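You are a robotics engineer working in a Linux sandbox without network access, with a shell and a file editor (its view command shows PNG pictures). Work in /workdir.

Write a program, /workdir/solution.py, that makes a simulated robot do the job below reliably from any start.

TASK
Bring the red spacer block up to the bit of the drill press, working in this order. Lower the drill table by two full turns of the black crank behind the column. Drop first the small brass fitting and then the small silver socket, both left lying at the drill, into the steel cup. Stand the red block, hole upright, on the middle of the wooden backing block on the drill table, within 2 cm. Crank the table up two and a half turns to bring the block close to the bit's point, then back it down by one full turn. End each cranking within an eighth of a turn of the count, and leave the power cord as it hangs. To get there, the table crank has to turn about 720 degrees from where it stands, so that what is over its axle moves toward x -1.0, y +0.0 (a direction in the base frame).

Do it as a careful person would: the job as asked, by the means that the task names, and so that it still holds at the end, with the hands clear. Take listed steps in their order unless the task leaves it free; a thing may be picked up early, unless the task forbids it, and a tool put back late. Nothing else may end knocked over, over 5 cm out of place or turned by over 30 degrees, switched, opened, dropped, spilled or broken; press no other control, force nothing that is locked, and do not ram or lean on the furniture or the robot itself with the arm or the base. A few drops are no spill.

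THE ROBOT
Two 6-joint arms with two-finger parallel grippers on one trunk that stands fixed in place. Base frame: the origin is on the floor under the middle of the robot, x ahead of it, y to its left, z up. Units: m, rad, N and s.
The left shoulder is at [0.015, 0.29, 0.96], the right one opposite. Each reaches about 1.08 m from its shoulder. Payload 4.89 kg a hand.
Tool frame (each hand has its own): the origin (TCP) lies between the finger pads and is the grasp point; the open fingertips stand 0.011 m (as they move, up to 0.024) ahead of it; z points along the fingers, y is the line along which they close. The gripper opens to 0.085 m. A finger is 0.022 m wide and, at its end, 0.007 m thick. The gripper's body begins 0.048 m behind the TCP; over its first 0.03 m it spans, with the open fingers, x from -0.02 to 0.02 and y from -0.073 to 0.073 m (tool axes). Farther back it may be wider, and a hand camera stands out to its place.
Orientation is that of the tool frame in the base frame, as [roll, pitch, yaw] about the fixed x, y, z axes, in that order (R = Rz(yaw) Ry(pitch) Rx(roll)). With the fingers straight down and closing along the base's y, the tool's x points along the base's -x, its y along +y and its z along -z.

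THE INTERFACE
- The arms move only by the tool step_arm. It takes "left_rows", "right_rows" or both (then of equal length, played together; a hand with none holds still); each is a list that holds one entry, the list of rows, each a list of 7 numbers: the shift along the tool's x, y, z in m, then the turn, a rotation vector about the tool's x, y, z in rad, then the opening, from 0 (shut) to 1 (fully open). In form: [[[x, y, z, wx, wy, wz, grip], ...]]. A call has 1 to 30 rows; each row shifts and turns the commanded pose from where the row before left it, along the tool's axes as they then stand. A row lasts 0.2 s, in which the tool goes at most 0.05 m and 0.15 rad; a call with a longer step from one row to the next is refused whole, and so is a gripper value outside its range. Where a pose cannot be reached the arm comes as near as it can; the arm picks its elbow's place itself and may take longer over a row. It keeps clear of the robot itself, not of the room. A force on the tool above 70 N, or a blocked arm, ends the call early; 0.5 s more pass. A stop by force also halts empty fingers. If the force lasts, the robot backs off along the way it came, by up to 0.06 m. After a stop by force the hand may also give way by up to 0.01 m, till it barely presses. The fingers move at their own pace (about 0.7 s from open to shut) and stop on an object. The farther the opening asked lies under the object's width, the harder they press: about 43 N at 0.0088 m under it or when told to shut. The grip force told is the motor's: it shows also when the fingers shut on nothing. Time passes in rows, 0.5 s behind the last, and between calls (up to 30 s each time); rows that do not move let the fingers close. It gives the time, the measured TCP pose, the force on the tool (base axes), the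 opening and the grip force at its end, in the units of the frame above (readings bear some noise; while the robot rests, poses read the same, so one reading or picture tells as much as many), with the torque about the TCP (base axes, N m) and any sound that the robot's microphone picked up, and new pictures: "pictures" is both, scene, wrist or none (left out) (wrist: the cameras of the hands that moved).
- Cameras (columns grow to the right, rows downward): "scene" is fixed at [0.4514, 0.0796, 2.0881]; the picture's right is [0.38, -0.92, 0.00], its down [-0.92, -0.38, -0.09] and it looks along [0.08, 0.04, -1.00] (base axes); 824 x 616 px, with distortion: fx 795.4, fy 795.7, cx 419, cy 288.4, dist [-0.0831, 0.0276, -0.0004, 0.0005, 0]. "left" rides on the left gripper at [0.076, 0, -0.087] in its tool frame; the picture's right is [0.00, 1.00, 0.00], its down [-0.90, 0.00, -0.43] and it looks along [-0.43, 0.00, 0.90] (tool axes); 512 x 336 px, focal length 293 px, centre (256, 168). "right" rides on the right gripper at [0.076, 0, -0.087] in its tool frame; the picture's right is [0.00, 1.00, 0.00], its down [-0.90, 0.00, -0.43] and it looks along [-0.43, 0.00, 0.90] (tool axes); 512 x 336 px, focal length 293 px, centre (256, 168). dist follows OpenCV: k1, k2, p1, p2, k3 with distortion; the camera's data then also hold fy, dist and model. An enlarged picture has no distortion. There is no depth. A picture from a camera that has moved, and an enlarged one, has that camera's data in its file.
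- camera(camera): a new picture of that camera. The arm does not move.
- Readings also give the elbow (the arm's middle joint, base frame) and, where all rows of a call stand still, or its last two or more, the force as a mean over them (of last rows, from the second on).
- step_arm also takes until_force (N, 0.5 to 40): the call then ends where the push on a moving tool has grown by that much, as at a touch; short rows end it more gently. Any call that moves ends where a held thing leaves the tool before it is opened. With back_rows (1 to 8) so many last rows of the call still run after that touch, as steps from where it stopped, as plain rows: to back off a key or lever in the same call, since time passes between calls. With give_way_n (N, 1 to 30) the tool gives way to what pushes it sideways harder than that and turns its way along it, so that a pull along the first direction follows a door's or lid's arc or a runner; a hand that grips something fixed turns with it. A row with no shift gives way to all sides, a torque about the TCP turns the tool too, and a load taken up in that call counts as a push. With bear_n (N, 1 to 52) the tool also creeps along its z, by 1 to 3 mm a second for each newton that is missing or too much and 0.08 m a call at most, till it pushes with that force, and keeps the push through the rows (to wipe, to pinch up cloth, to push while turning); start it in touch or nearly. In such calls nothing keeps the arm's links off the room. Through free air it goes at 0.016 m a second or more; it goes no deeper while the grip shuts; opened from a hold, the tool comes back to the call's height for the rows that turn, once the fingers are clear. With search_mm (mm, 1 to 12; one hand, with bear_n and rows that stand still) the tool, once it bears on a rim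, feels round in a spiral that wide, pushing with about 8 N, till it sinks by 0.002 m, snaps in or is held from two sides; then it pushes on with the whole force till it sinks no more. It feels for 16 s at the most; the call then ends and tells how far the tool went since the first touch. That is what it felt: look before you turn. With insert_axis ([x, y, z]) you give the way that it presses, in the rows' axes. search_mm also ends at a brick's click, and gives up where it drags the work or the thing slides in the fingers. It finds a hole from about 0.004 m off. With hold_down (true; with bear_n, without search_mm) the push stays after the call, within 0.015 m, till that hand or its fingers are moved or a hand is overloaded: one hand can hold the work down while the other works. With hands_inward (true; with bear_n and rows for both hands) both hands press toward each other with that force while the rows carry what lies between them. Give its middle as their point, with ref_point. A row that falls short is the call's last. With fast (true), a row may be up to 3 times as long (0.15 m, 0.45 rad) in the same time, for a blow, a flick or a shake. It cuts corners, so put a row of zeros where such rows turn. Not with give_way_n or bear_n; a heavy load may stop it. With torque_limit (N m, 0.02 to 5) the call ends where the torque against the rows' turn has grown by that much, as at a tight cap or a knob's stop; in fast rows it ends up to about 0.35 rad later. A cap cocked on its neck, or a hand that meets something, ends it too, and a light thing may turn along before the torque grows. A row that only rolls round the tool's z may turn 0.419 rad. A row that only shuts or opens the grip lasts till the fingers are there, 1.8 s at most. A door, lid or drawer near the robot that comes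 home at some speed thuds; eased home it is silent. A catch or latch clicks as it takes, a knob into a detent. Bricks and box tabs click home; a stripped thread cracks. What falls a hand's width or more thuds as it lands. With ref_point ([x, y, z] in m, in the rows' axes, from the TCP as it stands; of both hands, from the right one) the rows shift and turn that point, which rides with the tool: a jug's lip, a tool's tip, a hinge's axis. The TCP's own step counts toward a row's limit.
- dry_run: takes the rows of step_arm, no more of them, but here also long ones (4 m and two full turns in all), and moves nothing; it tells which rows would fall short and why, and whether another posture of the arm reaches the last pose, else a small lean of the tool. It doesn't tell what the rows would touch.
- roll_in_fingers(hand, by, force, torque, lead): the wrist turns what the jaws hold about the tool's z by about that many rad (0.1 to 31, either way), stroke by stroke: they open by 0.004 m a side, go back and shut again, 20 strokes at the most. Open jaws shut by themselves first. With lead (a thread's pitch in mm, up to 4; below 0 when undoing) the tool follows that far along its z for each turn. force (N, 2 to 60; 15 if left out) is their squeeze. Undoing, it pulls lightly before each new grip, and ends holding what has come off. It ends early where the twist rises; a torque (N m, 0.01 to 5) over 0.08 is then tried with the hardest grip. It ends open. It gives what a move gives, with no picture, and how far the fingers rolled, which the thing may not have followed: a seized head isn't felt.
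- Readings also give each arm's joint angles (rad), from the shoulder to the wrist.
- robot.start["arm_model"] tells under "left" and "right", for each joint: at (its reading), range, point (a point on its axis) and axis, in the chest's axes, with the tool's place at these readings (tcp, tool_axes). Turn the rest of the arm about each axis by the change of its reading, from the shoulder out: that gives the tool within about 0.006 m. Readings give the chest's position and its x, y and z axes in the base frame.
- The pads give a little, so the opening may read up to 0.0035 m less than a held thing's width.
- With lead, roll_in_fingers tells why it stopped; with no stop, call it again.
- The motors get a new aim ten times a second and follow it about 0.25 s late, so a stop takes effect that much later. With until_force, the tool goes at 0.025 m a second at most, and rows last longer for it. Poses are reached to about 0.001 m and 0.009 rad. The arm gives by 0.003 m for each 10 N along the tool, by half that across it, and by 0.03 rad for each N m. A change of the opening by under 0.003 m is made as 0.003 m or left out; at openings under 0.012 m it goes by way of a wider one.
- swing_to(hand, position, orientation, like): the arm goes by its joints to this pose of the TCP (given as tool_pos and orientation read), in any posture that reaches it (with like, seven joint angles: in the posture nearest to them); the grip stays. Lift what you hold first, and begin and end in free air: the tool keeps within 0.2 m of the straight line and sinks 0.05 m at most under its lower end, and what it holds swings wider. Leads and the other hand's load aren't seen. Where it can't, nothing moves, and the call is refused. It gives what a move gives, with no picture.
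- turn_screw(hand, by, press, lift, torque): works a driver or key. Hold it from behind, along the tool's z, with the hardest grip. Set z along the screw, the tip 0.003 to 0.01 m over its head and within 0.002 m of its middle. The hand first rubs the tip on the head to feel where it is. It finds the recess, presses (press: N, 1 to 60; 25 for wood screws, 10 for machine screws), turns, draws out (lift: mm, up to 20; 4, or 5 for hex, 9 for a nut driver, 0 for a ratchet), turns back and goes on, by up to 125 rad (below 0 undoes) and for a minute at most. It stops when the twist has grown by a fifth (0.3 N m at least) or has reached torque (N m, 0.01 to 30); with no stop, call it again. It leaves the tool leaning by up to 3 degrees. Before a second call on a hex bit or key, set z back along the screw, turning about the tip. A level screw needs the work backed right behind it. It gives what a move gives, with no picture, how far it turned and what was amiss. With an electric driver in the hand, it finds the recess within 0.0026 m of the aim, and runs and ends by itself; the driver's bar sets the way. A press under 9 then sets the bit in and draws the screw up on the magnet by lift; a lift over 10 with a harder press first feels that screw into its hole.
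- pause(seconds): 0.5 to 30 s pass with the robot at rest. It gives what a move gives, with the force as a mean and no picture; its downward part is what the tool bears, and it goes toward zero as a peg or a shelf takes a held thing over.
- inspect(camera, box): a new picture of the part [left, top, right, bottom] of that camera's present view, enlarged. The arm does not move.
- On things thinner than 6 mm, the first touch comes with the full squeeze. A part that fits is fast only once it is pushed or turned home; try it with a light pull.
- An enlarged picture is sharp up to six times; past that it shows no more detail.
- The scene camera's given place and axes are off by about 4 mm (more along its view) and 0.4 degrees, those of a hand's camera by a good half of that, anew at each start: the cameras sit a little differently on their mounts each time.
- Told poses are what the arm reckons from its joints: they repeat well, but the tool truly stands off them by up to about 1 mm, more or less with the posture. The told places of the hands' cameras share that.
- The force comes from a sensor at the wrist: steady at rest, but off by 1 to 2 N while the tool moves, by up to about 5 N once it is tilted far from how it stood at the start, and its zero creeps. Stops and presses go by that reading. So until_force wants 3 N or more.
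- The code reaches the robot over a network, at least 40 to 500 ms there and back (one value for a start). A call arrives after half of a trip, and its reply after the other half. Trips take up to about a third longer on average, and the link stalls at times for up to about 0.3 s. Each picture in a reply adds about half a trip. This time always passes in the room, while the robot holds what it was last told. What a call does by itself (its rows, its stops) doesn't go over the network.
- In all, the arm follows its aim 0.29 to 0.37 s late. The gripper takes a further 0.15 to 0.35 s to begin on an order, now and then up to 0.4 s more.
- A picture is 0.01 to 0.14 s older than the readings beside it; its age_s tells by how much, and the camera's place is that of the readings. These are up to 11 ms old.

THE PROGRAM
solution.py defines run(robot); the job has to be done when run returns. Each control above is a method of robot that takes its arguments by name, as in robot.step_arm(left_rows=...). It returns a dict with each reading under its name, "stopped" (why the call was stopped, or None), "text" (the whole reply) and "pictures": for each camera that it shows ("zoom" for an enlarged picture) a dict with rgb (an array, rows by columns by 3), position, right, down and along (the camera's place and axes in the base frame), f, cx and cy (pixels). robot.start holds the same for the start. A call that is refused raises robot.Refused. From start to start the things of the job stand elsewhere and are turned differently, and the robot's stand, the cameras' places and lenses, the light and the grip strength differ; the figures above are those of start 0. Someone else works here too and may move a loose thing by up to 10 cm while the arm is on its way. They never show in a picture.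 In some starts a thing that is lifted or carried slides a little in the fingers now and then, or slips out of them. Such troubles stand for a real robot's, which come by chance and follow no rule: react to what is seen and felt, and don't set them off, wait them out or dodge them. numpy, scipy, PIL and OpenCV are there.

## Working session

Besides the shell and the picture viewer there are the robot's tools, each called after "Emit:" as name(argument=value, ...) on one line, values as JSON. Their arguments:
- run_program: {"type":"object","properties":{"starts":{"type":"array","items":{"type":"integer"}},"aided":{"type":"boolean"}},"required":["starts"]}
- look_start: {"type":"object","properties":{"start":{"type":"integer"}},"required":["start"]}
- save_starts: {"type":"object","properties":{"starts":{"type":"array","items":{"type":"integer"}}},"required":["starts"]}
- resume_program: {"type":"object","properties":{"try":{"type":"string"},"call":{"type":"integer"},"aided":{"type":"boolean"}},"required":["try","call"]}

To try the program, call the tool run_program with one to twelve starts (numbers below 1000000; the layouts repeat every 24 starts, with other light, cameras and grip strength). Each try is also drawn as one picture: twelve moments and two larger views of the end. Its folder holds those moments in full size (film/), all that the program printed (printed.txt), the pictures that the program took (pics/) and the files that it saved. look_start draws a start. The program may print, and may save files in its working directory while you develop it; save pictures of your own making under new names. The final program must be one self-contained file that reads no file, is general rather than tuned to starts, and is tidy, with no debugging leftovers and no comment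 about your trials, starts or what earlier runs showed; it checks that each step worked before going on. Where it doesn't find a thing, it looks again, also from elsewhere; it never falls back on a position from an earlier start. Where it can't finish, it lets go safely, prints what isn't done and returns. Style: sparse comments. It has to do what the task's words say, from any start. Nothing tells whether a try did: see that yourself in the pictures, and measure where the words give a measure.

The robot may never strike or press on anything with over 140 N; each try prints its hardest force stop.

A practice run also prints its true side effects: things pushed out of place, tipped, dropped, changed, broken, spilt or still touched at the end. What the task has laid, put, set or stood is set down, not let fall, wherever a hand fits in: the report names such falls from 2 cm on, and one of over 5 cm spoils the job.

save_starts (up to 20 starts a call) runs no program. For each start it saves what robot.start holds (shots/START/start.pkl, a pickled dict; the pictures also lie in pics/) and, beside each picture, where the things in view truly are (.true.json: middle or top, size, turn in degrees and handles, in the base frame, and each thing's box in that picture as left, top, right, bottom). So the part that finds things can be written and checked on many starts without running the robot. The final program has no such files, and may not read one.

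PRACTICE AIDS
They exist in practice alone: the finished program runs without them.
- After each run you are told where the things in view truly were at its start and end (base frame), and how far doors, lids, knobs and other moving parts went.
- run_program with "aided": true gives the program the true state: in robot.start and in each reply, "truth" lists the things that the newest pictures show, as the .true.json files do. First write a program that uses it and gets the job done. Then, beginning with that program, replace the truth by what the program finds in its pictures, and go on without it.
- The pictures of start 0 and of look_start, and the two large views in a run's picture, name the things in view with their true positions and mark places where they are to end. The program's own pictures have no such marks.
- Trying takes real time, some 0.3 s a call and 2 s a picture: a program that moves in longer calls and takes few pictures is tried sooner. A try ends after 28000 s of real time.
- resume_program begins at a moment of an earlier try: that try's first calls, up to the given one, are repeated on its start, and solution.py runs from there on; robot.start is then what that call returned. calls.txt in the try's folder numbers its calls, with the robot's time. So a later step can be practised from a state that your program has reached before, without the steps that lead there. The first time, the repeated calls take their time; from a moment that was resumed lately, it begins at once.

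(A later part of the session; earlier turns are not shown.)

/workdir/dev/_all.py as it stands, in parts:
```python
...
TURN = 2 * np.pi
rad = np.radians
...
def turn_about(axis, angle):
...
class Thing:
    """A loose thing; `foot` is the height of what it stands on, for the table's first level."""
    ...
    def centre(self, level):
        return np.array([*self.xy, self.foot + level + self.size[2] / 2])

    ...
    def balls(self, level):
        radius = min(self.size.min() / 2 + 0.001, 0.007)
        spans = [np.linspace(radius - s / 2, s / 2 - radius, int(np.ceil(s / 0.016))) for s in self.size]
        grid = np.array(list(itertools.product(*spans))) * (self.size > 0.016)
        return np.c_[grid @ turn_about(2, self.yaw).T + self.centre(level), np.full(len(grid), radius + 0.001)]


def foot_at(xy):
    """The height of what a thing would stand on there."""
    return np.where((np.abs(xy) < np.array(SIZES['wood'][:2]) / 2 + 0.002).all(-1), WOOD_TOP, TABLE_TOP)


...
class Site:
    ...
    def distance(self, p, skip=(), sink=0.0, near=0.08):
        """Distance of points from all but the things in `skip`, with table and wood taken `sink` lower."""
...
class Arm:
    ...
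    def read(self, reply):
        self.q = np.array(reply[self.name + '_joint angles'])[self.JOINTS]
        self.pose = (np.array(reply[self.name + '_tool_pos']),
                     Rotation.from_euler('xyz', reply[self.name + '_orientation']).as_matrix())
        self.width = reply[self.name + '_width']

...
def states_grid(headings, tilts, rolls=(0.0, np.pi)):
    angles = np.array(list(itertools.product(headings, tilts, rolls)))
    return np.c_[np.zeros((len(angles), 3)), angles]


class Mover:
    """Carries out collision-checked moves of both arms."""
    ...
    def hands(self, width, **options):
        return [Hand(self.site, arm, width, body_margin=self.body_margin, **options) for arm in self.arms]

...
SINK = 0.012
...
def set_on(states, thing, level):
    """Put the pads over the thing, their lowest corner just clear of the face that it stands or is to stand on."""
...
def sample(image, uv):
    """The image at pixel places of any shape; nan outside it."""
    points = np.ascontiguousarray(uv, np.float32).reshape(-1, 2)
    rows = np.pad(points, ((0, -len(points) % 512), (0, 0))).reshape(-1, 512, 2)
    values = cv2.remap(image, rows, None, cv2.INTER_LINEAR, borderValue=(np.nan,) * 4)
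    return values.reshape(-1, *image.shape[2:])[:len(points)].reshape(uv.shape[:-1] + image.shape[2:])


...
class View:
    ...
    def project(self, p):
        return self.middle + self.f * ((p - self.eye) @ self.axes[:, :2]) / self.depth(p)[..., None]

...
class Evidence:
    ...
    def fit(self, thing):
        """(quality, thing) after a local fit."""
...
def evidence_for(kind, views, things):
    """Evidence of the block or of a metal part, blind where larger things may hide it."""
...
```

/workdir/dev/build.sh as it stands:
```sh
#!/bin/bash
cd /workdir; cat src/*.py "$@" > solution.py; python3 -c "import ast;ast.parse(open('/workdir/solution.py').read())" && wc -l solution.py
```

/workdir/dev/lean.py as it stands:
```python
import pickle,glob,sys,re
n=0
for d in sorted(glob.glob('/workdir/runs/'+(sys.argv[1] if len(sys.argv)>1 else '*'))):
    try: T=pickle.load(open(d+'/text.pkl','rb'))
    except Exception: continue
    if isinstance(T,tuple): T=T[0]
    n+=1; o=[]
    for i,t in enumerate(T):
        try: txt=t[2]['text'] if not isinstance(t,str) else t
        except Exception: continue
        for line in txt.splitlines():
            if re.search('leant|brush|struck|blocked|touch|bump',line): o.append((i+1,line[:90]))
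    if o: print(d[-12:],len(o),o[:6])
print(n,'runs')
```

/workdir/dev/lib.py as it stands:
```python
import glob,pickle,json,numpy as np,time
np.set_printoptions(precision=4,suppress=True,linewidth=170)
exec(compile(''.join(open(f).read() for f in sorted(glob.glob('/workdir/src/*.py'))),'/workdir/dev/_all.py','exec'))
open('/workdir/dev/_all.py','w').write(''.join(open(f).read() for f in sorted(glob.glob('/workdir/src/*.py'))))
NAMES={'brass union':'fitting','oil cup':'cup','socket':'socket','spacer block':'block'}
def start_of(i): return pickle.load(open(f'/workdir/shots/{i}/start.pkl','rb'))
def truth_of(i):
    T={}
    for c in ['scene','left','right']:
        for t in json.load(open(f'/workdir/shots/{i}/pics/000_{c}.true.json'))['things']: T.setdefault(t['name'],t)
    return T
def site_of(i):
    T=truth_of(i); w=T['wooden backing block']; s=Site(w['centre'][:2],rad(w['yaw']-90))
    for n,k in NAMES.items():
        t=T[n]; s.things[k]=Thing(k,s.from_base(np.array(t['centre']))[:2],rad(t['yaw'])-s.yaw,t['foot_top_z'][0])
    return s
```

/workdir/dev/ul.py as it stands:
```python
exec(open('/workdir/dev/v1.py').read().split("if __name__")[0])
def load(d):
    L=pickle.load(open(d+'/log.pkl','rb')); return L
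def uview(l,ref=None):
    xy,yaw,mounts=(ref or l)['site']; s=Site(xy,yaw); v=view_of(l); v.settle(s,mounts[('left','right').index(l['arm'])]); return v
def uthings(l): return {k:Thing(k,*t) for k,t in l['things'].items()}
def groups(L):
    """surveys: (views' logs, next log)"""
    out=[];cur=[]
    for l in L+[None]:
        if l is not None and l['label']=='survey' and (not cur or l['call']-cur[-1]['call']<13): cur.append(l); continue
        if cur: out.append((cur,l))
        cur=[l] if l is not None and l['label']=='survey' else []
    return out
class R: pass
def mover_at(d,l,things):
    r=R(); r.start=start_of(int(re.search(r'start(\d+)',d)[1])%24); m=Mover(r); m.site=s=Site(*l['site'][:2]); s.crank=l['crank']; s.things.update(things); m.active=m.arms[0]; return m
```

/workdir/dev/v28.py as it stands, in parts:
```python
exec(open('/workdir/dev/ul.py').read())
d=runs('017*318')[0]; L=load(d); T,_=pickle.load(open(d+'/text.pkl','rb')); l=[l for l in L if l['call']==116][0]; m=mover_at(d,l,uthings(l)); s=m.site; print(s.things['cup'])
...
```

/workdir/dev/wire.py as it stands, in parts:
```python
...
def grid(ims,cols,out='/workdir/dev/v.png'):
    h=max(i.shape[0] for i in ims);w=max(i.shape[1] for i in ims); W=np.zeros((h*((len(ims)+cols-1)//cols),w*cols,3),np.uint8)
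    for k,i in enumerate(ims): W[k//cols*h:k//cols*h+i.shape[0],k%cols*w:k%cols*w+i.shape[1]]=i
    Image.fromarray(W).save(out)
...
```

```bash
cd /workdir; python3 dev/lean.py '018*'; cat dev/mc4_c.txt; ls runs/018_start353 runs/018_start353/film; cat dev/calls.py dev/show.py; python3 dev/calls.py 018_start353 150 215
```

```text
12 runs
51 ok  stand 9 {'c': [21, 40], 's': [39, -50], 'f': [32, -14, 177]} [('fitting', [42.0, 61.0], 30)] 35s
64 ok  stand 12 {'c': [13, 44], 's': [49, -73], 'f': [-62, 81, 21]} [('fitting', [21.0, 73.0], 30)] 39s
68 ok  stand 11 {'c': [19, 21], 's': [-46, 44], 'f': [6, -33, 1]} [('fitting', [40.0, 42.0], 30)] 62s
5 ok  stand 16 {'c': [-44, -14], 's': [-13, -80], 'f': [69, 27, 84]} [('fitting', [-52.0, -43.0], 30), ('socket', [-55.0, -25.0], 15), ('block', [-52.0, -43.0], 30)] 94s
12 ok  stand 14 {'c': [-31, -44], 's': [-53, 70], 'f': [-69, 7, 38]} [('fitting', [-46.0, -70.0], 30)] 43s
34 ok  stand 1 {'c': [-1, 44], 's': [53, 70], 'f': [36, -57, 133]} [('fitting', [-27.0, 59.0], 30)] 69s
37 ok  stand 3 {'c': [-43, 32], 's': [-60, -56], 'f': [48, 35, 88]} [('fitting', [-51.0, 61.0], 30)] 36s
47 ok  stand 2 {'c': [-3, -55], 's': [64, -32], 'f': [35, 52, 19]} [('fitting', [-24.0, -76.0], 30)] 19s
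55 ok  stand 23 {'c': [-28, -37], 's': [-1, 45], 'f': [62, -76, 177]} [('fitting', [-43.0, -63.0], 30)] 27s
58 ok  stand 12 {'c': [-25, -40], 's': [48, -63], 'f': [61, 68, 162]} [('fitting', [-40.0, -66.0], 30)] 44s
59 ok  stand 18 {'c': [-38, -15], 's': [65, -70], 'f': [1, 53, 37]} [('fitting', [-53.0, -41.0], 30)] 49s
87 ok  stand 14 {'c': [5, 3], 's': [-69, -80], 'f': [63, -30, 33]} [('fitting', [37.0, 35.0], 45)] 47s
90 ok  stand 15 {'c': [3, -9], 's': [27, -66], 'f': [-51, 59, 3]} [('fitting', [46.0, -21.0], 45)] 109s
63 ok  stand 10 {'c': [-30, -45], 's': [68, -1], 'f': [39, -21, 137]} [('fitting', [-45.0, -71.0], 30)] 79s
66 ok  stand 22 {'c': [-43, 21], 's': [40, 5], 'f': [32, -48, 120]} [('fitting', [-50.0, 49.0], 30)] 54s
98 ok  stand 8 {'c': [-43, -28], 's': [23, 12], 'f': [-13, 80, 134]} [('fitting', [-50.0, -57.0], 30)] 87s
105 ok  stand 6 {'c': [-40, 3], 's': [-14, -52], 'f': [40, 41, 38]} [('fitting', [-55.0, 29.0], 30)] 52s
108 ok  stand 0 {'c': [-38, -19], 's': [54, -10], 'f': [-52, 88, 67]} [('fitting', [-53.0, -45.0], 30)] 91s
118 ok  stand 9 {'c': [-22, -39], 's': [59, -11], 'f': [-59, 53, 65]} [('fitting', [-37.0, -65.0], 30)] 77s
131 ok  stand 11 {'c': [4, -48], 's': [-58, 85], 'f': [11, 24, 137]} [('fitting', [4.0, -78.0], 30)] 53s
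bad 0 of 20
runs/018_start353:
calls.txt
film
film.png
log.pkl
pics
printed.txt
solution.py
text.pkl

runs/018_start353/film:
00_0s.png
01_40s.png
02_69s.png
03_107s.png
04_160s.png
05_203s.png
06_303s.png
07_385s.png
08_541s.png
09_749s.png
10_834s.png
11_970s.png
import pickle,sys,numpy as np
np.set_printoptions(precision=4,suppress=True,linewidth=200)
T,EV=pickle.load(open(f'/workdir/runs/{sys.argv[1]}/text.pkl','rb'))
for i in range(int(sys.argv[2]),int(sys.argv[3])):
    k,kw,r=T[i]
    if k!='step_arm': print(i+1,k); continue
    a='left' if 'left_rows' in kw else 'right'; rows=np.array(kw[a+'_rows'][0])
    print(i+1,a[0],len(rows),'g%.4f'%(rows[-1,6]*0.085),kw.get('until_force',''),np.array(r[a+'_tool_pos']),'w',r[a+'_width'],'F',r[a+'_contact_force'],r[a+'_gripper_force'],(r['stopped'] or '')[:60])
import sys,pickle; sys.path.insert(0,'/workdir/dev')
from wire import grid
import numpy as np,cv2
ims=[]
for a in sys.argv[3:]:
    d,lab,ks=a.split(':')
    L=[l for l in pickle.load(open(f'/workdir/runs/{d}/log.pkl','rb')) if l['label'].startswith(lab)]
    for k in ks.split(','):
        im=L[int(k)]['picture']['rgb']; s=float(sys.argv[2]); im=cv2.resize(im,None,fx=s,fy=s,interpolation=cv2.INTER_CUBIC)
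        cv2.putText(im,f'{d} {L[int(k)]["label"]} {k}',(3,12),0,0.45,(255,255,0)); ims.append(im)
grid(ims,int(sys.argv[1]))
151 l 1 g0.0620  [0.6665 0.0634 1.2107] w 0.0624 F [-2.1, 0.6, -0.1] 0.1 
152 dry_run
153 l 26 g0.0620  [ 0.6403 -0.0019  1.1625] w 0.0624 F [-2.9, -0.7, -0.1] 0.0 
154 dry_run
155 l 26 g0.0620  [ 0.599  -0.0139  1.1233] w 0.0624 F [-2.2, -1.5, 0.0] 0.1 
156 camera
157 l 5 g0.0620 8 [ 0.6372 -0.0121  1.0911] w 0.0624 F [-2.8, -1.2, -0.4] 0.1 
158 l 1 g0.0280  [ 0.6372 -0.012   1.0911] w 0.04 F [-2.5, -0.9, -0.1] 36.3 
159 dry_run
160 l 20 g0.0280  [ 0.7052 -0.0271  1.1381] w 0.0284 F [-2.9, -1.6, 0.2] 0.0 stopped in row 16 (left hand): the held thing left the tool;
161 l 5 g0.0280  [ 0.667  -0.0293  1.1701] w 0.0284 F [-2.5, -1.6, -0.7] 0.0 
162 dry_run
163 l 27 g0.0280  [0.3228 0.4368 1.2568] w 0.0284 F [-0.6, -0.1, -1.5] 0.1 
164 dry_run
165 r 30 g0.0850  [ 0.7193 -0.1789  1.2107] w 0.0852 F [-0.2, 1.7, 0.8] 0.0 
166 camera
167 dry_run
168 r 26 g0.0850  [ 0.6777 -0.1043  1.1639] w 0.0852 F [-1.9, 0.0, 0.4] 0.0 
169 dry_run
170 r 25 g0.0850  [ 0.6231 -0.0415  1.2103] w 0.0852 F [-1.5, -1.1, 0.7] 0.0 
171 camera
172 dry_run
173 r 19 g0.0850  [ 0.316  -0.3584  1.2579] w 0.0852 F [0.3, -0.5, 0.4] 0.0 
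174 dry_run
175 l 17 g0.0280  [0.5974 0.317  1.2532] w 0.0284 F [-2.3, -0.5, -0.1] 0.1 
176 dry_run
177 l 17 g0.0280  [0.6658 0.0632 1.2105] w 0.0284 F [-2.8, -0.1, 0.2] 0.0 
178 l 1 g0.0850  [0.666  0.0633 1.2102] w 0.0852 F [-2.7, -0.1, 0.6] 0.0 
179 camera
180 dry_run
181 l 25 g0.0850  [0.3231 0.4368 1.258 ] w 0.0852 F [-0.3, -0.7, -0.6] 0.1 
182 r 1 g0.0620  [ 0.3164 -0.3585  1.2579] w 0.0624 F [-0.5, -0.4, 0.4] 0.1 
183 dry_run
184 r 23 g0.0620  [0.5991 0.0165 1.1237] w 0.0624 F [-1.9, -0.8, 1.6] 0.0 
185 camera
186 r 5 g0.0620 8 [ 0.6321 -0.003   1.0911] w 0.0624 F [-1.5, -0.5, 0.9] 0.0 
187 r 1 g0.0280  [ 0.6319 -0.0031  1.0914] w 0.04 F [-1.8, -1.2, 1.3] 37.3 
188 dry_run
189 r 21 g0.0280  [ 0.7629 -0.0363  1.1368] w 0.04 F [-1.4, -0.7, 0.3] 36.7 
190 r 10 g0.0280 4 [ 0.7633 -0.0363  1.1293] w 0.04 F [-1.3, -0.3, 2.5] 36.7 stopped in row 7 (right hand): the force on the tool changed
191 r 1 g0.0620  [ 0.7633 -0.0362  1.1293] w 0.0624 F [-1.3, -0.8, 1.8] 0.1 
192 r 5 g0.0620  [ 0.7303 -0.0171  1.1617] w 0.0624 F [-0.8, -0.5, 1.5] 0.1 
193 dry_run
194 r 28 g0.0620  [ 0.6865 -0.1381  1.1566] w 0.0624 F [-1.2, -0.4, -0.1] 0.1 
195 dry_run
196 r 28 g0.0620  [ 0.7195 -0.1792  1.2112] w 0.0624 F [0.0, 1.3, 0.6] 0.0 
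197 r 1 g0.0850  [ 0.7193 -0.1791  1.2112] w 0.0852 F [-0.1, 1.2, 0.6] 0.1 
198 camera
199 dry_run
200 r 26 g0.0850  [ 0.6832 -0.0887  1.175 ] w 0.0852 F [-1.1, -0.1, 1.0] 0.2 
201 dry_run
202 r 26 g0.0850  [ 0.6235 -0.0399  1.2105] w 0.0852 F [-1.7, -0.9, 1.7] 0.1 
203 camera
204 dry_run
205 r 19 g0.0850  [ 0.3159 -0.3567  1.2591] w 0.0852 F [0.2, 0.1, 1.0] 0.1 
206 dry_run
207 l 27 g0.0850  [0.6654 0.0621 1.2107] w 0.0852 F [-2.8, -0.4, -1.0] 0.0 
208 camera
209 dry_run
210 l 27 g0.0850  [0.4988 0.1022 0.8847] w 0.0852 F [-2.2, 0.8, -1.1] 0.1 
211 dry_run
212 l 27 g0.0850  [0.6726 0.3611 0.9605] w 0.0852 F [-2.8, -2.2, 0.1] 0.1 
213 camera
214 l 1 g0.0480  [0.6727 0.3608 0.9607] w 0.0484 F [-2.8, -2.0, 0.1] 0.0 
215 l 1 g0.0480  [0.6727 0.3608 0.9607] w 0.0484 F [-2.8, -1.9, 0.4] 0.0 
```

View /workdir/runs/018_start353/film.png

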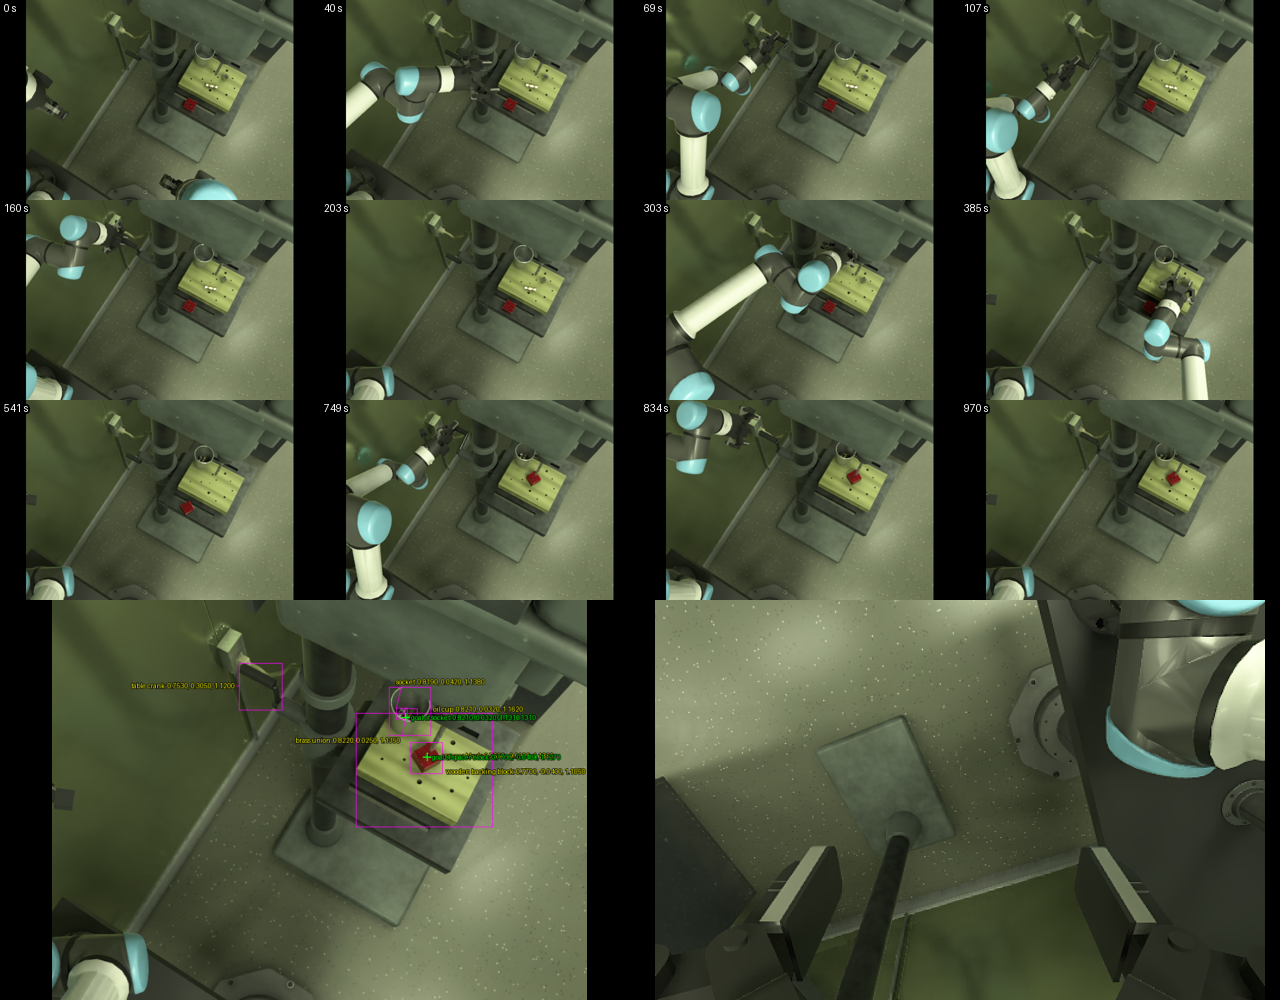

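```bash
cd /workdir; python3 - <<'E'
import pickle,sys; sys.path.insert(0,'dev')
from wire import grid
import numpy as np,cv2
L=pickle.load(open('runs/018_start353/log.pkl','rb'))
for l in L: print(l['label'],l['call'],l['arm'],{k:(np.round(t[0]*1000).tolist(),round(np.degrees(t[1])),t[2],t[3]) for k,t in l['things'].items() if k=='block'})
ims=[]
for c in (156,171,179,185,203,208):
    l=[l for l in L if l['call']==c][0]; im=l['picture']['rgb']
    red=(im[...,0].astype(int)>1.8*im[...,1:].max(-1)+10); ys,xs=np.nonzero(red); cx,cy=int(np.median(xs)),int(np.median(ys))
    p=np.pad(im,((80,80),(80,80),(0,0)))[cy+10:cy+150,cx+10:cx+150]
    p=cv2.resize(((p/255.)**0.6*255).astype(np.uint8),None,fx=3,fy=3,interpolation=cv2.INTER_CUBIC); cv2.putText(p,str(c),(3,15),0,0.6,(255,255,0)); ims.append(p)
grid(ims,3)
T,_=pickle.load(open('runs/018_start353/text.pkl','rb'))
print(T[159][2]['text'])
E
cat runs/018_start353/printed.txt | head -20
```

```text
survey 4 right {}
survey 9 right {}
survey 14 left {}
find_crank 19 left {'block': ([-124.0, 28.0], 1, np.float64(1.093), False)}
find_crank 65 left {'block': ([-124.0, 28.0], 1, np.float64(1.093), False)}
check_level 72 right {'block': ([-124.0, 28.0], 1, np.float64(1.093), False)}
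survey 74 right {'block': ([-124.0, 28.0], 1, np.float64(1.093), False)}
survey 79 right {'block': ([-124.0, 28.0], 1, np.float64(1.093), False)}
survey 86 left {'block': ([-124.0, 28.0], 1, np.float64(1.093), False)}
confirm 90 left {'block': ([-124.0, 28.0], 2, np.float64(1.093), False)}
confirm 97 left {'block': ([-124.0, 28.0], 2, np.float64(1.093), False)}
survey 107 right {'block': ([-124.0, 28.0], 2, np.float64(1.093), False)}
survey 112 right {'block': ([-124.0, 28.0], 2, np.float64(1.093), False)}
survey 118 left {'block': ([-124.0, 28.0], 2, np.float64(1.093), False)}
confirm 126 right {'block': ([-124.0, 28.0], 92, np.float64(1.093), False)}
confirm 131 right {'block': ([-124.0, 28.0], 92, np.float64(1.093), False)}
survey 140 right {'block': ([-124.0, 28.0], 92, np.float64(1.093), False)}
survey 145 right {'block': ([-124.0, 28.0], 92, np.float64(1.093), False)}
survey 150 left {'block': ([-124.0, 28.0], 92, np.float64(1.093), False)}
confirm 156 left {'block': ([-124.0, 28.0], 2, np.float64(1.093), False)}
survey 166 right {'block': ([-65.0, 14.0], 2, array(1.131), False)}
survey 171 right {'block': ([-65.0, 14.0], 2, array(1.131), False)}
survey 179 left {'block': ([-65.0, 14.0], 2, array(1.131), False)}
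confirm 185 right {'block': ([-131.0, 33.0], -31, np.float64(1.093), False)}
survey 198 right {'block': ([0.0, 0.0], -31, 1.131, False)}
survey 203 right {'block': ([0.0, 0.0], -31, 1.131, False)}
survey 208 left {'block': ([0.0, 0.0], -31, 1.131, False)}
find_crank 213 left {'block': ([0.0, 0.0], -29, np.float64(1.131), False)}
find_crank 271 left {'block': ([0.0, 0.0], -29, np.float64(1.131), False)}
check_level 276 right {'block': ([0.0, 0.0], -29, np.float64(1.131), False)}
find_crank 281 left {'block': ([0.0, 0.0], -29, np.float64(1.131), False)}
find_crank 309 left {'block': ([0.0, 0.0], -29, np.float64(1.131), False)}
check_level 314 right {'block': ([0.0, 0.0], -29, np.float64(1.131), False)}
survey 316 right {'block': ([0.0, 0.0], -29, np.float64(1.131), False)}
survey 321 right {'block': ([0.0, 0.0], -29, np.float64(1.131), False)}
survey 328 left {'block': ([0.0, 0.0], -29, np.float64(1.131), False)}
clock: 475.5
left_tool_pos: [0.7052, -0.0271, 1.1381]
left_orientation: [-3.138, -0.871, 0.036]
left_contact_force: [-2.9, -1.6, 0.2]
left_ft_torque: [0.22, -0.19, 0.14]
left_width: 0.0284
left_gripper_force: 0.0
left_joint angles: [0.571, 0.457, 0.0, 1.417, 2.646, 2.026, -2.719]
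left_elbow: [0.2141, 0.3131, 1.3409]
right_tool_pos: [0.3159, -0.3566, 1.2579]
right_orientation: [3.141, 0.0, -1.944]
right_contact_force: [-0.6, 0.7, 0.1]
right_ft_torque: [-0.09, -0.07, 0.01]
right_width: 0.0852
right_gripper_force: 0.0
right_joint angles: [-0.291, -0.55, 0.0, 1.651, 1.101, 1.571, -1.487]
right_elbow: [-0.1509, -0.3499, 1.322]
left joints allow a turn about the tool's z of: [0.349, -5.76]
chest position: [-0.0, 0.0, 0.9599]
chest axes: [[1.0, 0.0, 0.0001], [0.0, 1.0, -0.0001], [-0.0001, 0.0001, 1.0]]
stopped in row 16 (left hand): the held thing left the tool; the commanded pose is now the measured one
#161 stand_block[]: stopped in row 16 (left hand): the held thing left the tool; the comma
stand_block miss 0; check_end miss 1; strokes 37 maxF [10. 23.  3.]
```

View /workdir/dev/v.png

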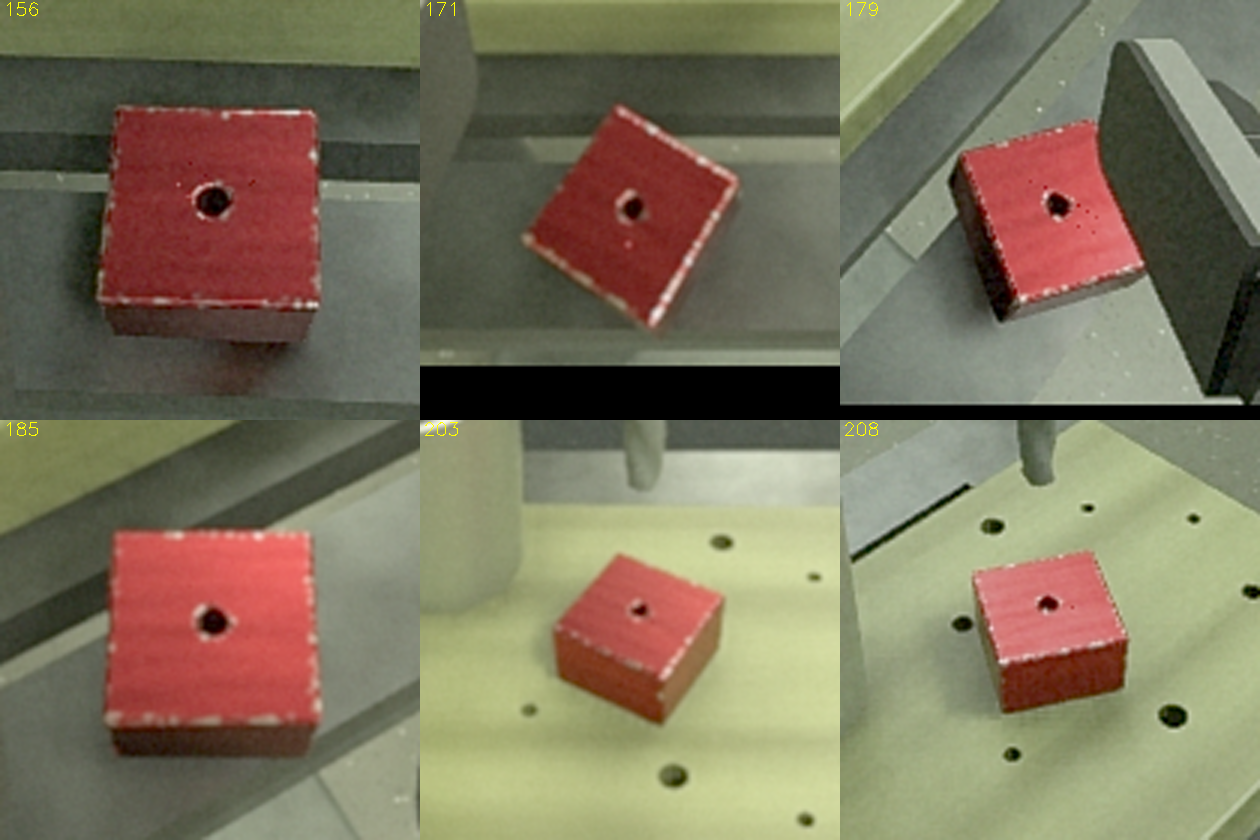

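```bash
cd /workdir; ls runs | cut -d_ -f1 | uniq -c | tr '\n' ' '; echo; grep -l "left the tool" runs/*/printed.txt | while read f; do echo "$f: $(grep -h 'left the tool' $f | cut -c1-90 | tr '\n' '|')"; done; echo; grep -c . runs/018_start353/calls.txt; sed -n 150,165p runs/018_start353/calls.txt; cat dev/inject.py
```

```text
      1 003       1 004       1 005       1 006      12 007       2 008       2 009      12 010       3 011      12 012       2 013      12 014      10 015      12 016       8 017      12 018 
runs/004_start7/printed.txt: STOP stopped in row 3 (left hand): the held thing left the tool; the commanded pose is now|STOP stopped in row 3 (left hand): the held thing left the tool; the commanded pose is now|
runs/007_start3/printed.txt: <run_path>.Blocked: stopped in row 3 (left hand): the held thing left the tool; the comman|
runs/012_start204/printed.txt: lution.py", line 1122, in stand_block | File "solution.py", line 1105, in take | File "sol|
runs/012_start210/printed.txt: lution.py", line 1112, in drop_in_cup | File "solution.py", line 1105, in take | File "sol|
runs/014_start250/printed.txt: #139 drop_in_cup['socket']: stopped in row 7 (left hand): the held thing left the tool; th|#164 drop_in_cup['socket']: stopped in row 11 (left hand): the held thing left the tool; t|
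runs/014_start256/printed.txt: #186 stand_block[]: stopped in row 7 (left hand): the held thing left the tool; the comman|
runs/015_start264/printed.txt: #244 stand_block[]: stopped in row 11 (left hand): the held thing left the tool; the comma|
runs/015_start277/printed.txt: #244 stand_block[]: stopped in row 6 (left hand): the held thing left the tool; the comman|
runs/018_start353/printed.txt: #161 stand_block[]: stopped in row 16 (left hand): the held thing left the tool; the comma|

330
150 443.7 s camera
151 451.1 s step_arm
152 452.0 s dry_run
153 458.4 s step_arm
154 458.9 s dry_run
155 465.2 s step_arm
156 465.7 s camera
157 469.1 s step_arm
158 470.9 s step_arm
159 471.4 s dry_run
160 475.5 s step_arm
161 477.6 s step_arm
162 478.7 s dry_run
163 485.4 s step_arm
164 485.9 s dry_run
165 493.0 s step_arm


_slide, _plan, _find_wood, _find_handle, _st, _run2 = Mover.slide, plan_transfer, find_wood, find_handle, Job.stroke, run
INJ = dict(n=0, strokes=0, handle=0)


def tip_goal(hand, middle, grasp):
    block = hand.site.things['block']
    block.tipped = True
    goal = find_stand(replace(hand, load=hand.load[:1] * 0 + (0, 0, -0.05, 0.001)), middle, grasp)
    block.tipped = False
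    if goal:
        state = shifted(goal[1], np.r_[INJ['offset'], 0.022])
        if hand.room(state)[0] > 0.004:
            return goal[0], state, state


def plan_transfer(mover, name, find_goal):
    mode = INJ['todo'][name].pop(0) if INJ['todo'][name] else None
    INJ['mode'] = mode
    if mode == 'tip':
        for k in range(3):
            INJ['offset'] = INJ['rng'].uniform((-0.05, -0.06), (0.0, 0.02))
            try:
                return _plan(mover, name, tip_goal)
            except Failure:
                pass
        INJ['mode'] = 'open'
    return _plan(mover, name, find_goal)


def slide(self, arm, states, **options):
    mode = INJ.get('mode')
    if mode and len(states) >= 3:
        INJ['mode'] = None
        dense = subdivide(states, STATE_SCALE, 0.011)
        k = len(dense) if mode == 'tip' else int(len(dense) * INJ['rng'].uniform(0.3, 1)) + 1
        self.glide(arm, *poses_of(dense[1:k]))
        shut = arm.opening
        if mode != 'stop':
            self.grip(arm, arm.width + 0.015)
            if mode == 'tip':
                self.back_out(arm, ('block',), 0.06)
            self.grip(arm, shut)
        raise Blocked('INJ %s at %s' % (mode, ((dense[k - 1, :3] - (0, 0, 1.101)) * 1000).round()))
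    _slide(self, arm, states, **options)


def find_wood(view):
    INJ['n'] += 1
    q, xy, yaw = _find_wood(view)
    return (0.1 if INJ['n'] == 1 and INJ['wood'] else q), xy, yaw


def find_handle(view, site, spread):
    INJ['handle'] += 1
    if INJ['handle'] == INJ['bad_handle']:
        return None
    a = _find_handle(view, site, spread)
    if spread > 60:
        print('far handle', a if a is None else np.degrees(a - site.crank).round(), end='; ')
    return a


def stroke(self, *a):
    _st(self, *a)
    INJ['strokes'] += 1
    if INJ['strokes'] in INJ['bad_strokes']:
        raise Blocked('INJ stroke')


Mover.slide, Job.stroke = slide, stroke


def run(robot):
    rng = INJ['rng'] = np.random.default_rng(int(robot.start['pictures']['scene']['rgb'].sum()))
    INJ.update(todo=dict(fitting=[rng.choice(['stop', 'open', 'open'])], socket=[rng.choice(['stop', 'open', 'open'])], block=[rng.choice(['stop', 'open', 'open']), 'tip']),
               wood=rng.random() < 0.4, bad_handle=rng.integers(1, 9), bad_strokes=rng.integers(1, 45, 2))
    _run2(robot)
```

```bash
cd /workdir; cat > solution.py <<'E'
import numpy as np, cv2, pickle
def run(robot):
    out = []
    for cam in robot.start['pictures']:
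        pic = robot.start['pictures'][cam]
        im = pic['rgb']
        red = im[..., 0].astype(int) > 1.8 * im[..., 1:].max(-1) + 10
        ys, xs = np.nonzero(red)
        cx, cy = int(np.median(xs)), int(np.median(ys))
        r = robot.inspect(camera=cam, box=[cx - 64, cy - 50, cx + 64, cy + 50])
        z = r['pictures']['zoom']
        print(cam, z['rgb'].shape, z['f'], [k for k in z])
        out.append(z)
    pickle.dump(out, open('zoom.pkl', 'wb'))
E
```

```text
(no output)
```

Emit:
resume_program(try="018_start353", call=156)

```text
start 353: the program ran to its end; ended at 467 s after 1 calls; force stops 0; side effects: none; picture: runs/019_start353/film.png
truly, at the start (base frame, m): table crank middle [0.754, 0.305, 1.013], turned to -0.0 degrees (shut -2160.0, open 720.0); brass union middle [0.741, -0.047, 1.138], turned -73.0 degrees; oil cup middle [0.822, 0.035, 1.169], turned 90.0 degrees; socket middle [0.792, -0.076, 1.145], turned 161.0 degrees; spacer block middle [0.645, -0.011, 1.106], turned 90.0 degrees; wooden backing block middle [0.77, -0.04, 1.112], turned 90.0 degrees; drill chuck middle [0.774, -0.041, 1.331], turned to 0.0 degrees (shut 0.0, open 360.0); drill quill middle [0.788, -0.048, 1.441], slid to -0.0 (shut 0.0, open 0.09)
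truly, at the end (base frame, m): table crank middle [0.753, 0.305, 0.983], turned to -719.0 degrees (shut -2160.0, open 720.0); brass union middle [0.822, 0.025, 1.112], turned 1.0 degrees; oil cup middle [0.821, 0.032, 1.139], turned 90.0 degrees; socket middle [0.819, 0.042, 1.116], turned -108.0 degrees; spacer block middle [0.645, -0.011, 1.076], turned 90.0 degrees; wooden backing block middle [0.77, -0.04, 1.083], turned 90.0 degrees; drill table middle [0.78, 0.062, 1.011], slid to -0.03 (shut -0.09, open 0.03); drill chuck middle [0.774, -0.041, 1.331], turned to 0.0 degrees (shut 0.0, open 360.0); drill quill middle [0.788, -0.048, 1.441], slid to -0.0 (shut 0.0, open 0.09)
truly, parts that move: table crank turns from -2160 (shut) to 720 (open) degrees: -0 at the start, -719 to -0 on the way, -719 at the end; drill chuck turns from 0 (shut) to 360 (open) degrees: 0 at the start, 0 to 0 on the way, 0 at the end; drill quill slides from 0 (shut) to 90 (open) mm: -0 at the start, -0 to -0 on the way, -0 at the end; drill table slides from -90 (shut) to 30 (open) mm: -0 at the start, -30 to -0 on the way, -30 at the end
left (336, 512, 3) 984.2 ['position', 'right', 'down', 'along', 'f', 'cx', 'cy', 'age_s', 'rgb']
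```

Emit:
resume_program(try="018_start353", call=185)

```text
start 353: the program crashed; ended at 549 s after 0 calls; force stops 1, the hardest at 70 N; side effects: block tipped; block on the floor; block was dropped, not set down; picture: runs/020_start353/film.png
truly, at the start (base frame, m): table crank middle [0.754, 0.305, 1.013], turned to -0.0 degrees (shut -2160.0, open 720.0); brass union middle [0.741, -0.047, 1.138], turned -73.0 degrees; oil cup middle [0.822, 0.035, 1.169], turned 90.0 degrees; socket middle [0.792, -0.076, 1.145], turned 161.0 degrees; spacer block middle [0.645, -0.011, 1.106], turned 90.0 degrees; wooden backing block middle [0.77, -0.04, 1.112], turned 90.0 degrees; drill chuck middle [0.774, -0.041, 1.331], turned to 0.0 degrees (shut 0.0, open 360.0); drill quill middle [0.788, -0.048, 1.441], slid to -0.0 (shut 0.0, open 0.09)
truly, at the end (base frame, m): table crank middle [0.753, 0.305, 0.983], turned to -719.3 degrees (shut -2160.0, open 720.0); brass union middle [0.822, 0.025, 1.112], turned 1.0 degrees; oil cup middle [0.821, 0.032, 1.139], turned 90.0 degrees; socket middle [0.819, 0.042, 1.116], turned -108.0 degrees; spacer block middle [0.416, 0.24, 0.02], turned 3.0 degrees; wooden backing block middle [0.77, -0.04, 1.083], turned 90.0 degrees; drill table middle [0.78, 0.062, 1.011], slid to -0.03 (shut -0.09, open 0.03); drill chuck middle [0.774, -0.041, 1.331], turned to 0.0 degrees (shut 0.0, open 360.0); drill quill middle [0.788, -0.048, 1.441], slid to -0.0 (shut 0.0, open 0.09); drill press cord middle [0.899, 0.314, 1.048]
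truly, parts that move: table crank turns from -2160 (shut) to 720 (open) degrees: -0 at the start, -719.3 to -0 on the way, -719.3 at the end; drill chuck turns from 0 (shut) to 360 (open) degrees: 0 at the start, 0 to 0 on the way, 0 at the end; drill quill slides from 0 (shut) to 90 (open) mm: -0 at the start, -0 to -0 on the way, -0 at the end; drill table slides from -90 (shut) to 30 (open) mm: -30 at the start, -30 to -30 on the way, -30 at the end
  return _methods._mean(a, axis=axis, dtype=dtype,
  ret = ret.dtype.type(ret / rcount)
Traceback (most recent call last):
  File "solution.py", line 9, in run
    cx, cy = int(np.median(xs)), int(np.median(ys))
             ~~~^^^^^^^^^^^^^^^
ValueError: cannot convert float NaN to integer
```

```bash
cd /workdir; python3 - <<'E'
import pickle,cv2,numpy as np
z=pickle.load(open('runs/019_start353/zoom.pkl','rb'))[0]
im=cv2.resize(((z['rgb']/255.)**0.7*255).astype(np.uint8),None,fx=2,fy=2,interpolation=cv2.INTER_CUBIC)
cv2.imwrite('dev/v.png',im[...,::-1])
E
```

```text
(no output)
```

View /workdir/dev/v.png

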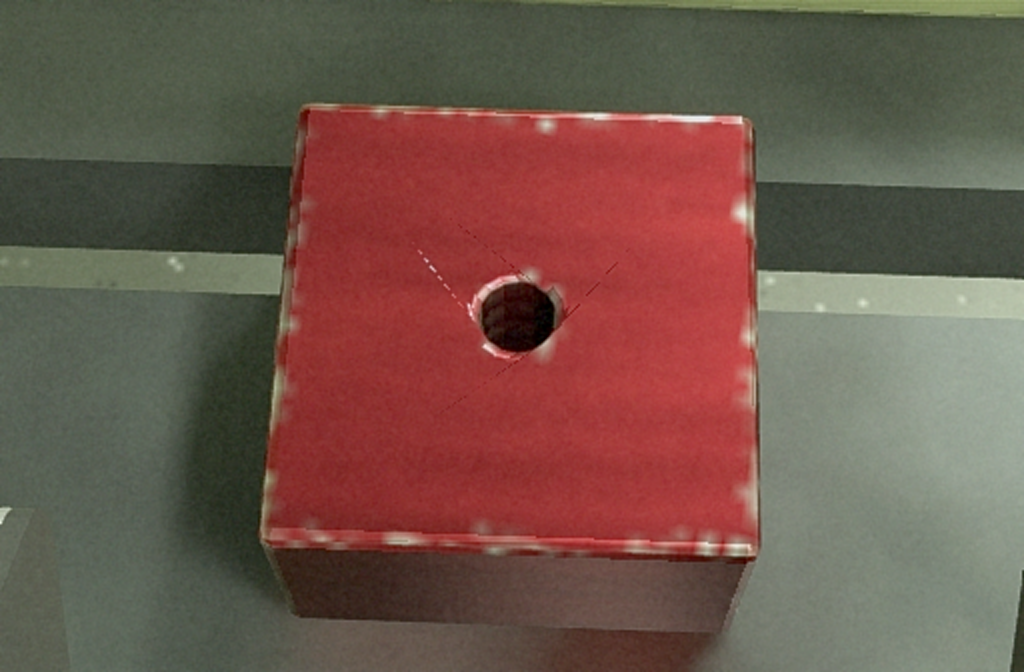

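```bash
cd /workdir; cat > dev/f1.py <<'E'
exec(open('/workdir/dev/ul.py').read())
import sys; sys.path.insert(0,'/workdir/dev')
from wire import grid
d='/workdir/runs/018_start353'; L=load(d)
def face(v,block,n=240,half=0.023):
    ev=evidence_for('block',[v],{}); _,b=ev.fit(block)
    g=np.linspace(-half,half,n); X,Y=np.meshgrid(g,g[::-1])
    p=np.dstack([X,Y,0*X+0.0125])@turn_about(2,b.yaw).T+b.centre(v.level)
    return np.nan_to_num(sample(v.rgb,v.project(p))),b
ims=[]
for c,src in ((145,156),(156,156),(171,185),(185,185),(203,213),(208,213)):
    l=[l for l in L if l['call']==c][0]; b=uthings([l for l in L if l['call']==src][0])['block']
    v=uview(l,L[-1]); f,b=face(v,b); print(c,b)
    f=((f/f.max())**0.7*255).astype(np.uint8); f=cv2.resize(f,None,fx=1.7,fy=1.7); cv2.putText(f,str(c),(100,100),0,0.6,(255,255,0)); ims.append(f)
grid(ims,3)
E
OMP_NUM_THREADS=1 python3 dev/f1.py
```

```text
145 Thing(kind='block', xy=array([-0.1226,  0.0293]), yaw=np.float64(6.628242916228027e-05), foot=np.float64(1.093), tipped=False)
156 Thing(kind='block', xy=array([-0.1233,  0.0296]), yaw=np.float64(-0.004996122262783506), foot=np.float64(1.093), tipped=False)
171 Thing(kind='block', xy=array([-0.1301,  0.0345]), yaw=np.float64(-0.5393319257406024), foot=np.float64(1.093), tipped=False)
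185 Thing(kind='block', xy=array([-0.1308,  0.0325]), yaw=np.float64(-0.5314765441650635), foot=np.float64(1.093), tipped=False)
203 Thing(kind='block', xy=array([0.0015, 0.0011]), yaw=np.float64(-0.46972885041272566), foot=np.float64(1.131), tipped=False)
208 Thing(kind='block', xy=array([-0.0002, -0.0008]), yaw=np.float64(-0.5797627818538179), foot=np.float64(1.131), tipped=False)
```

View /workdir/dev/v.png

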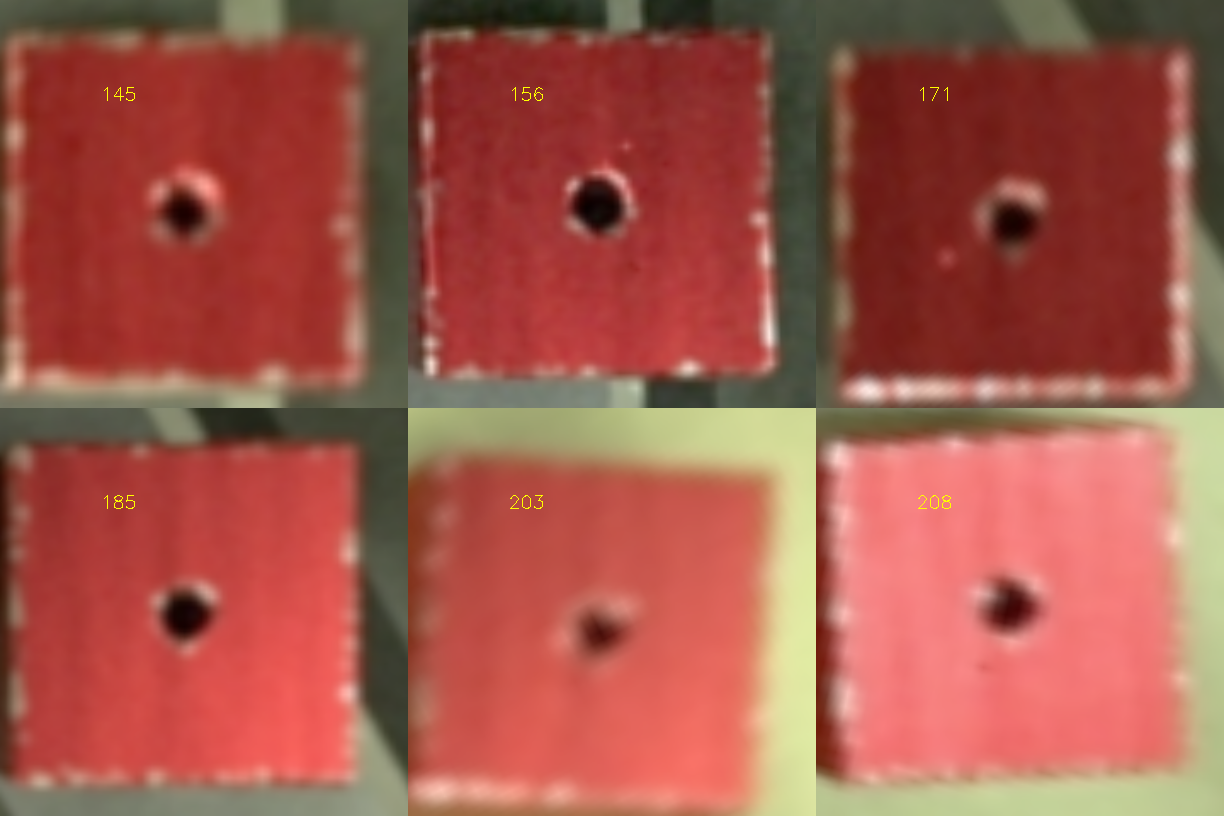

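```bash
cd /workdir; rm -rf /tmp/src_backup_7; cp -r src /tmp/src_backup_7; dev/build.sh
cat > dev/f2.py <<'E'
exec(open('/workdir/dev/lib.py').read())
import sys
class R: pass
for i in eval(sys.argv[1]):
    r=R(); r.start=start_of(i); m=Mover(r); m.site=s=site_of(i); m.active=m.arms[0]; s.crank=-2*TURN
    del s.things['fitting'],s.things['socket']
    if i==22: s.things['cup'].xy=np.array([0.038,-0.039])
    out=[]
    for xy in itertools.product((-0.128,-0.055,-0.03,0.0),(-0.07,-0.035,0,0.035,0.07)):
        xy=np.array(xy)
        for yaw in rad(np.arange(0,180,15)):
            rest=Thing('block',xy,yaw,foot_at(xy),True)
            b=rest.balls(s.level)
            if (s.distance(b[:,:3],('block',),SINK)-b[:,3]).min()<0.005: continue
            states=set_on(states_grid(yaw+np.array([0,np.pi]),rad([30,40,50,60,70])),rest,s.level)
            rooms=np.max([h.room(states) for h in m.hands(0.062,skip=('block',),sink=SINK)],0).reshape(2,-1)
            room=rooms.max(1).min()
            if room>0.004: out.append((round(room*1000),(xy*1000).round().astype(int).tolist(),round(np.degrees(yaw))))
    wood=[o for o in out if o[1][0]>-100]
    print(i,'cup',(s.things['cup'].xy*1000).round(),'strip',len(out)-len(wood),'wood',len(wood),sorted(wood,reverse=True)[:5],flush=True)
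E
OMP_NUM_THREADS=1 python3 dev/f2.py "range(24)"
```

```text
1785 solution.py
0 cup [52. 75.] strip 4 wood 17 [(21, [-30, -70], 135), (21, [-55, -35], 135), (21, [-55, -35], 120), (21, [-55, -35], 105), (21, [-55, -70], 135)]
1 cup [52. 75.] strip 4 wood 20 [(21, [-30, -35], 135), (21, [-30, -70], 135), (21, [-55, -35], 135), (21, [-55, -35], 120), (21, [-55, -35], 105)]
2 cup [52. 75.] strip 4 wood 8 [(21, [-55, -35], 105), (20, [-55, -70], 120), (19, [-55, 0], 105), (16, [-55, -35], 120), (13, [-55, -70], 105)]
3 cup [37. 51.] strip 5 wood 5 [(19, [-55, -70], 120), (10, [-55, -70], 105), (8, [-55, 35], 105), (7, [-55, -35], 105), (6, [-55, 0], 105)]
4 cup [27. 66.] strip 4 wood 7 [(21, [-55, -70], 120), (20, [-55, -35], 120), (20, [-55, -70], 135), (12, [-55, 0], 120), (9, [-30, -70], 135)]
5 cup [52. 75.] strip 5 wood 13 [(21, [-55, -35], 120), (21, [-55, -35], 105), (21, [-55, -70], 120), (19, [-30, -35], 120), (19, [-55, 0], 105)]
6 cup [19. 52.] strip 5 wood 6 [(21, [-55, -35], 135), (21, [-55, -70], 135), (19, [-55, -70], 120), (18, [-30, -70], 135), (8, [-55, -35], 120)]
7 cup [41. 65.] strip 2 wood 4 [(13, [-55, -70], 105), (12, [-55, -35], 105), (10, [-55, 0], 105), (8, [-55, 35], 105)]
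8 cup [52. 75.] strip 4 wood 20 [(21, [-30, -35], 135), (21, [-30, -70], 135), (21, [-55, -35], 135), (21, [-55, -35], 120), (21, [-55, -35], 105)]
9 cup [14. 67.] strip 5 wood 6 [(21, [-55, -35], 135), (21, [-55, -70], 135), (20, [-30, -70], 135), (19, [-55, -70], 120), (9, [-55, -35], 120)]
10 cup [49. 30.] strip 4 wood 13 [(21, [-30, -70], 135), (21, [-55, -35], 135), (21, [-55, -35], 120), (21, [-55, -70], 135), (21, [-55, -70], 120)]
11 cup [52. 75.] strip 2 wood 5 [(21, [-55, -35], 105), (19, [-55, 0], 105), (13, [-55, -70], 105), (8, [-55, 35], 105), (6, [-55, 0], 90)]
12 cup [16. 58.] strip 5 wood 5 [(21, [-55, -35], 135), (21, [-55, -70], 135), (19, [-30, -70], 135), (18, [-55, -70], 120), (7, [-55, -35], 120)]
13 cup [49. 55.] strip 4 wood 12 [(21, [-55, -35], 120), (21, [-55, -70], 120), (20, [-55, -70], 135), (19, [-55, -35], 105), (17, [-55, 0], 105)]
14 cup [36. 43.] strip 4 wood 5 [(20, [-55, -70], 120), (16, [-55, -35], 120), (7, [-55, 0], 105), (7, [-55, -70], 105), (5, [-55, -35], 105)]
15 cup [33. 45.] strip 4 wood 9 [(21, [-30, -70], 135), (21, [-55, -35], 135), (21, [-55, -70], 135), (21, [-55, -70], 120), (19, [-55, -35], 120)]
16 cup [46. 70.] strip 8 wood 6 [(17, [-55, -35], 105), (13, [-55, -70], 105), (8, [-55, 0], 105), (7, [-55, 35], 60), (7, [-55, 0], 90)]
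17 cup [52. 75.] strip 4 wood 14 [(21, [-55, -35], 120), (21, [-55, -35], 105), (21, [-55, -70], 120), (20, [-55, -70], 135), (19, [-30, -35], 120)]
18 cup [ 41. -50.] strip 4 wood 1 [(13, [-55, -70], 105)]
19 cup [52. 75.] strip 2 wood 5 [(21, [-55, -35], 105), (19, [-55, 0], 105), (13, [-55, -70], 105), (8, [-55, 35], 105), (6, [-55, 0], 90)]
20 cup [52. 75.] strip 4 wood 20 [(21, [-30, -35], 135), (21, [-30, -70], 135), (21, [-55, -35], 135), (21, [-55, -35], 120), (21, [-55, -35], 105)]
21 cup [52. 75.] strip 4 wood 14 [(21, [-55, -35], 120), (21, [-55, -35], 105), (21, [-55, -70], 120), (20, [-55, -70], 135), (19, [-30, -35], 120)]
22 cup [ 38. -39.] strip 4 wood 1 [(13, [-55, -70], 105)]
23 cup [52. 76.] strip 4 wood 13 [(21, [-30, -70], 135), (21, [-55, -35], 120), (21, [-55, -70], 135), (21, [-55, -70], 120), (19, [-30, -35], 120)]
```

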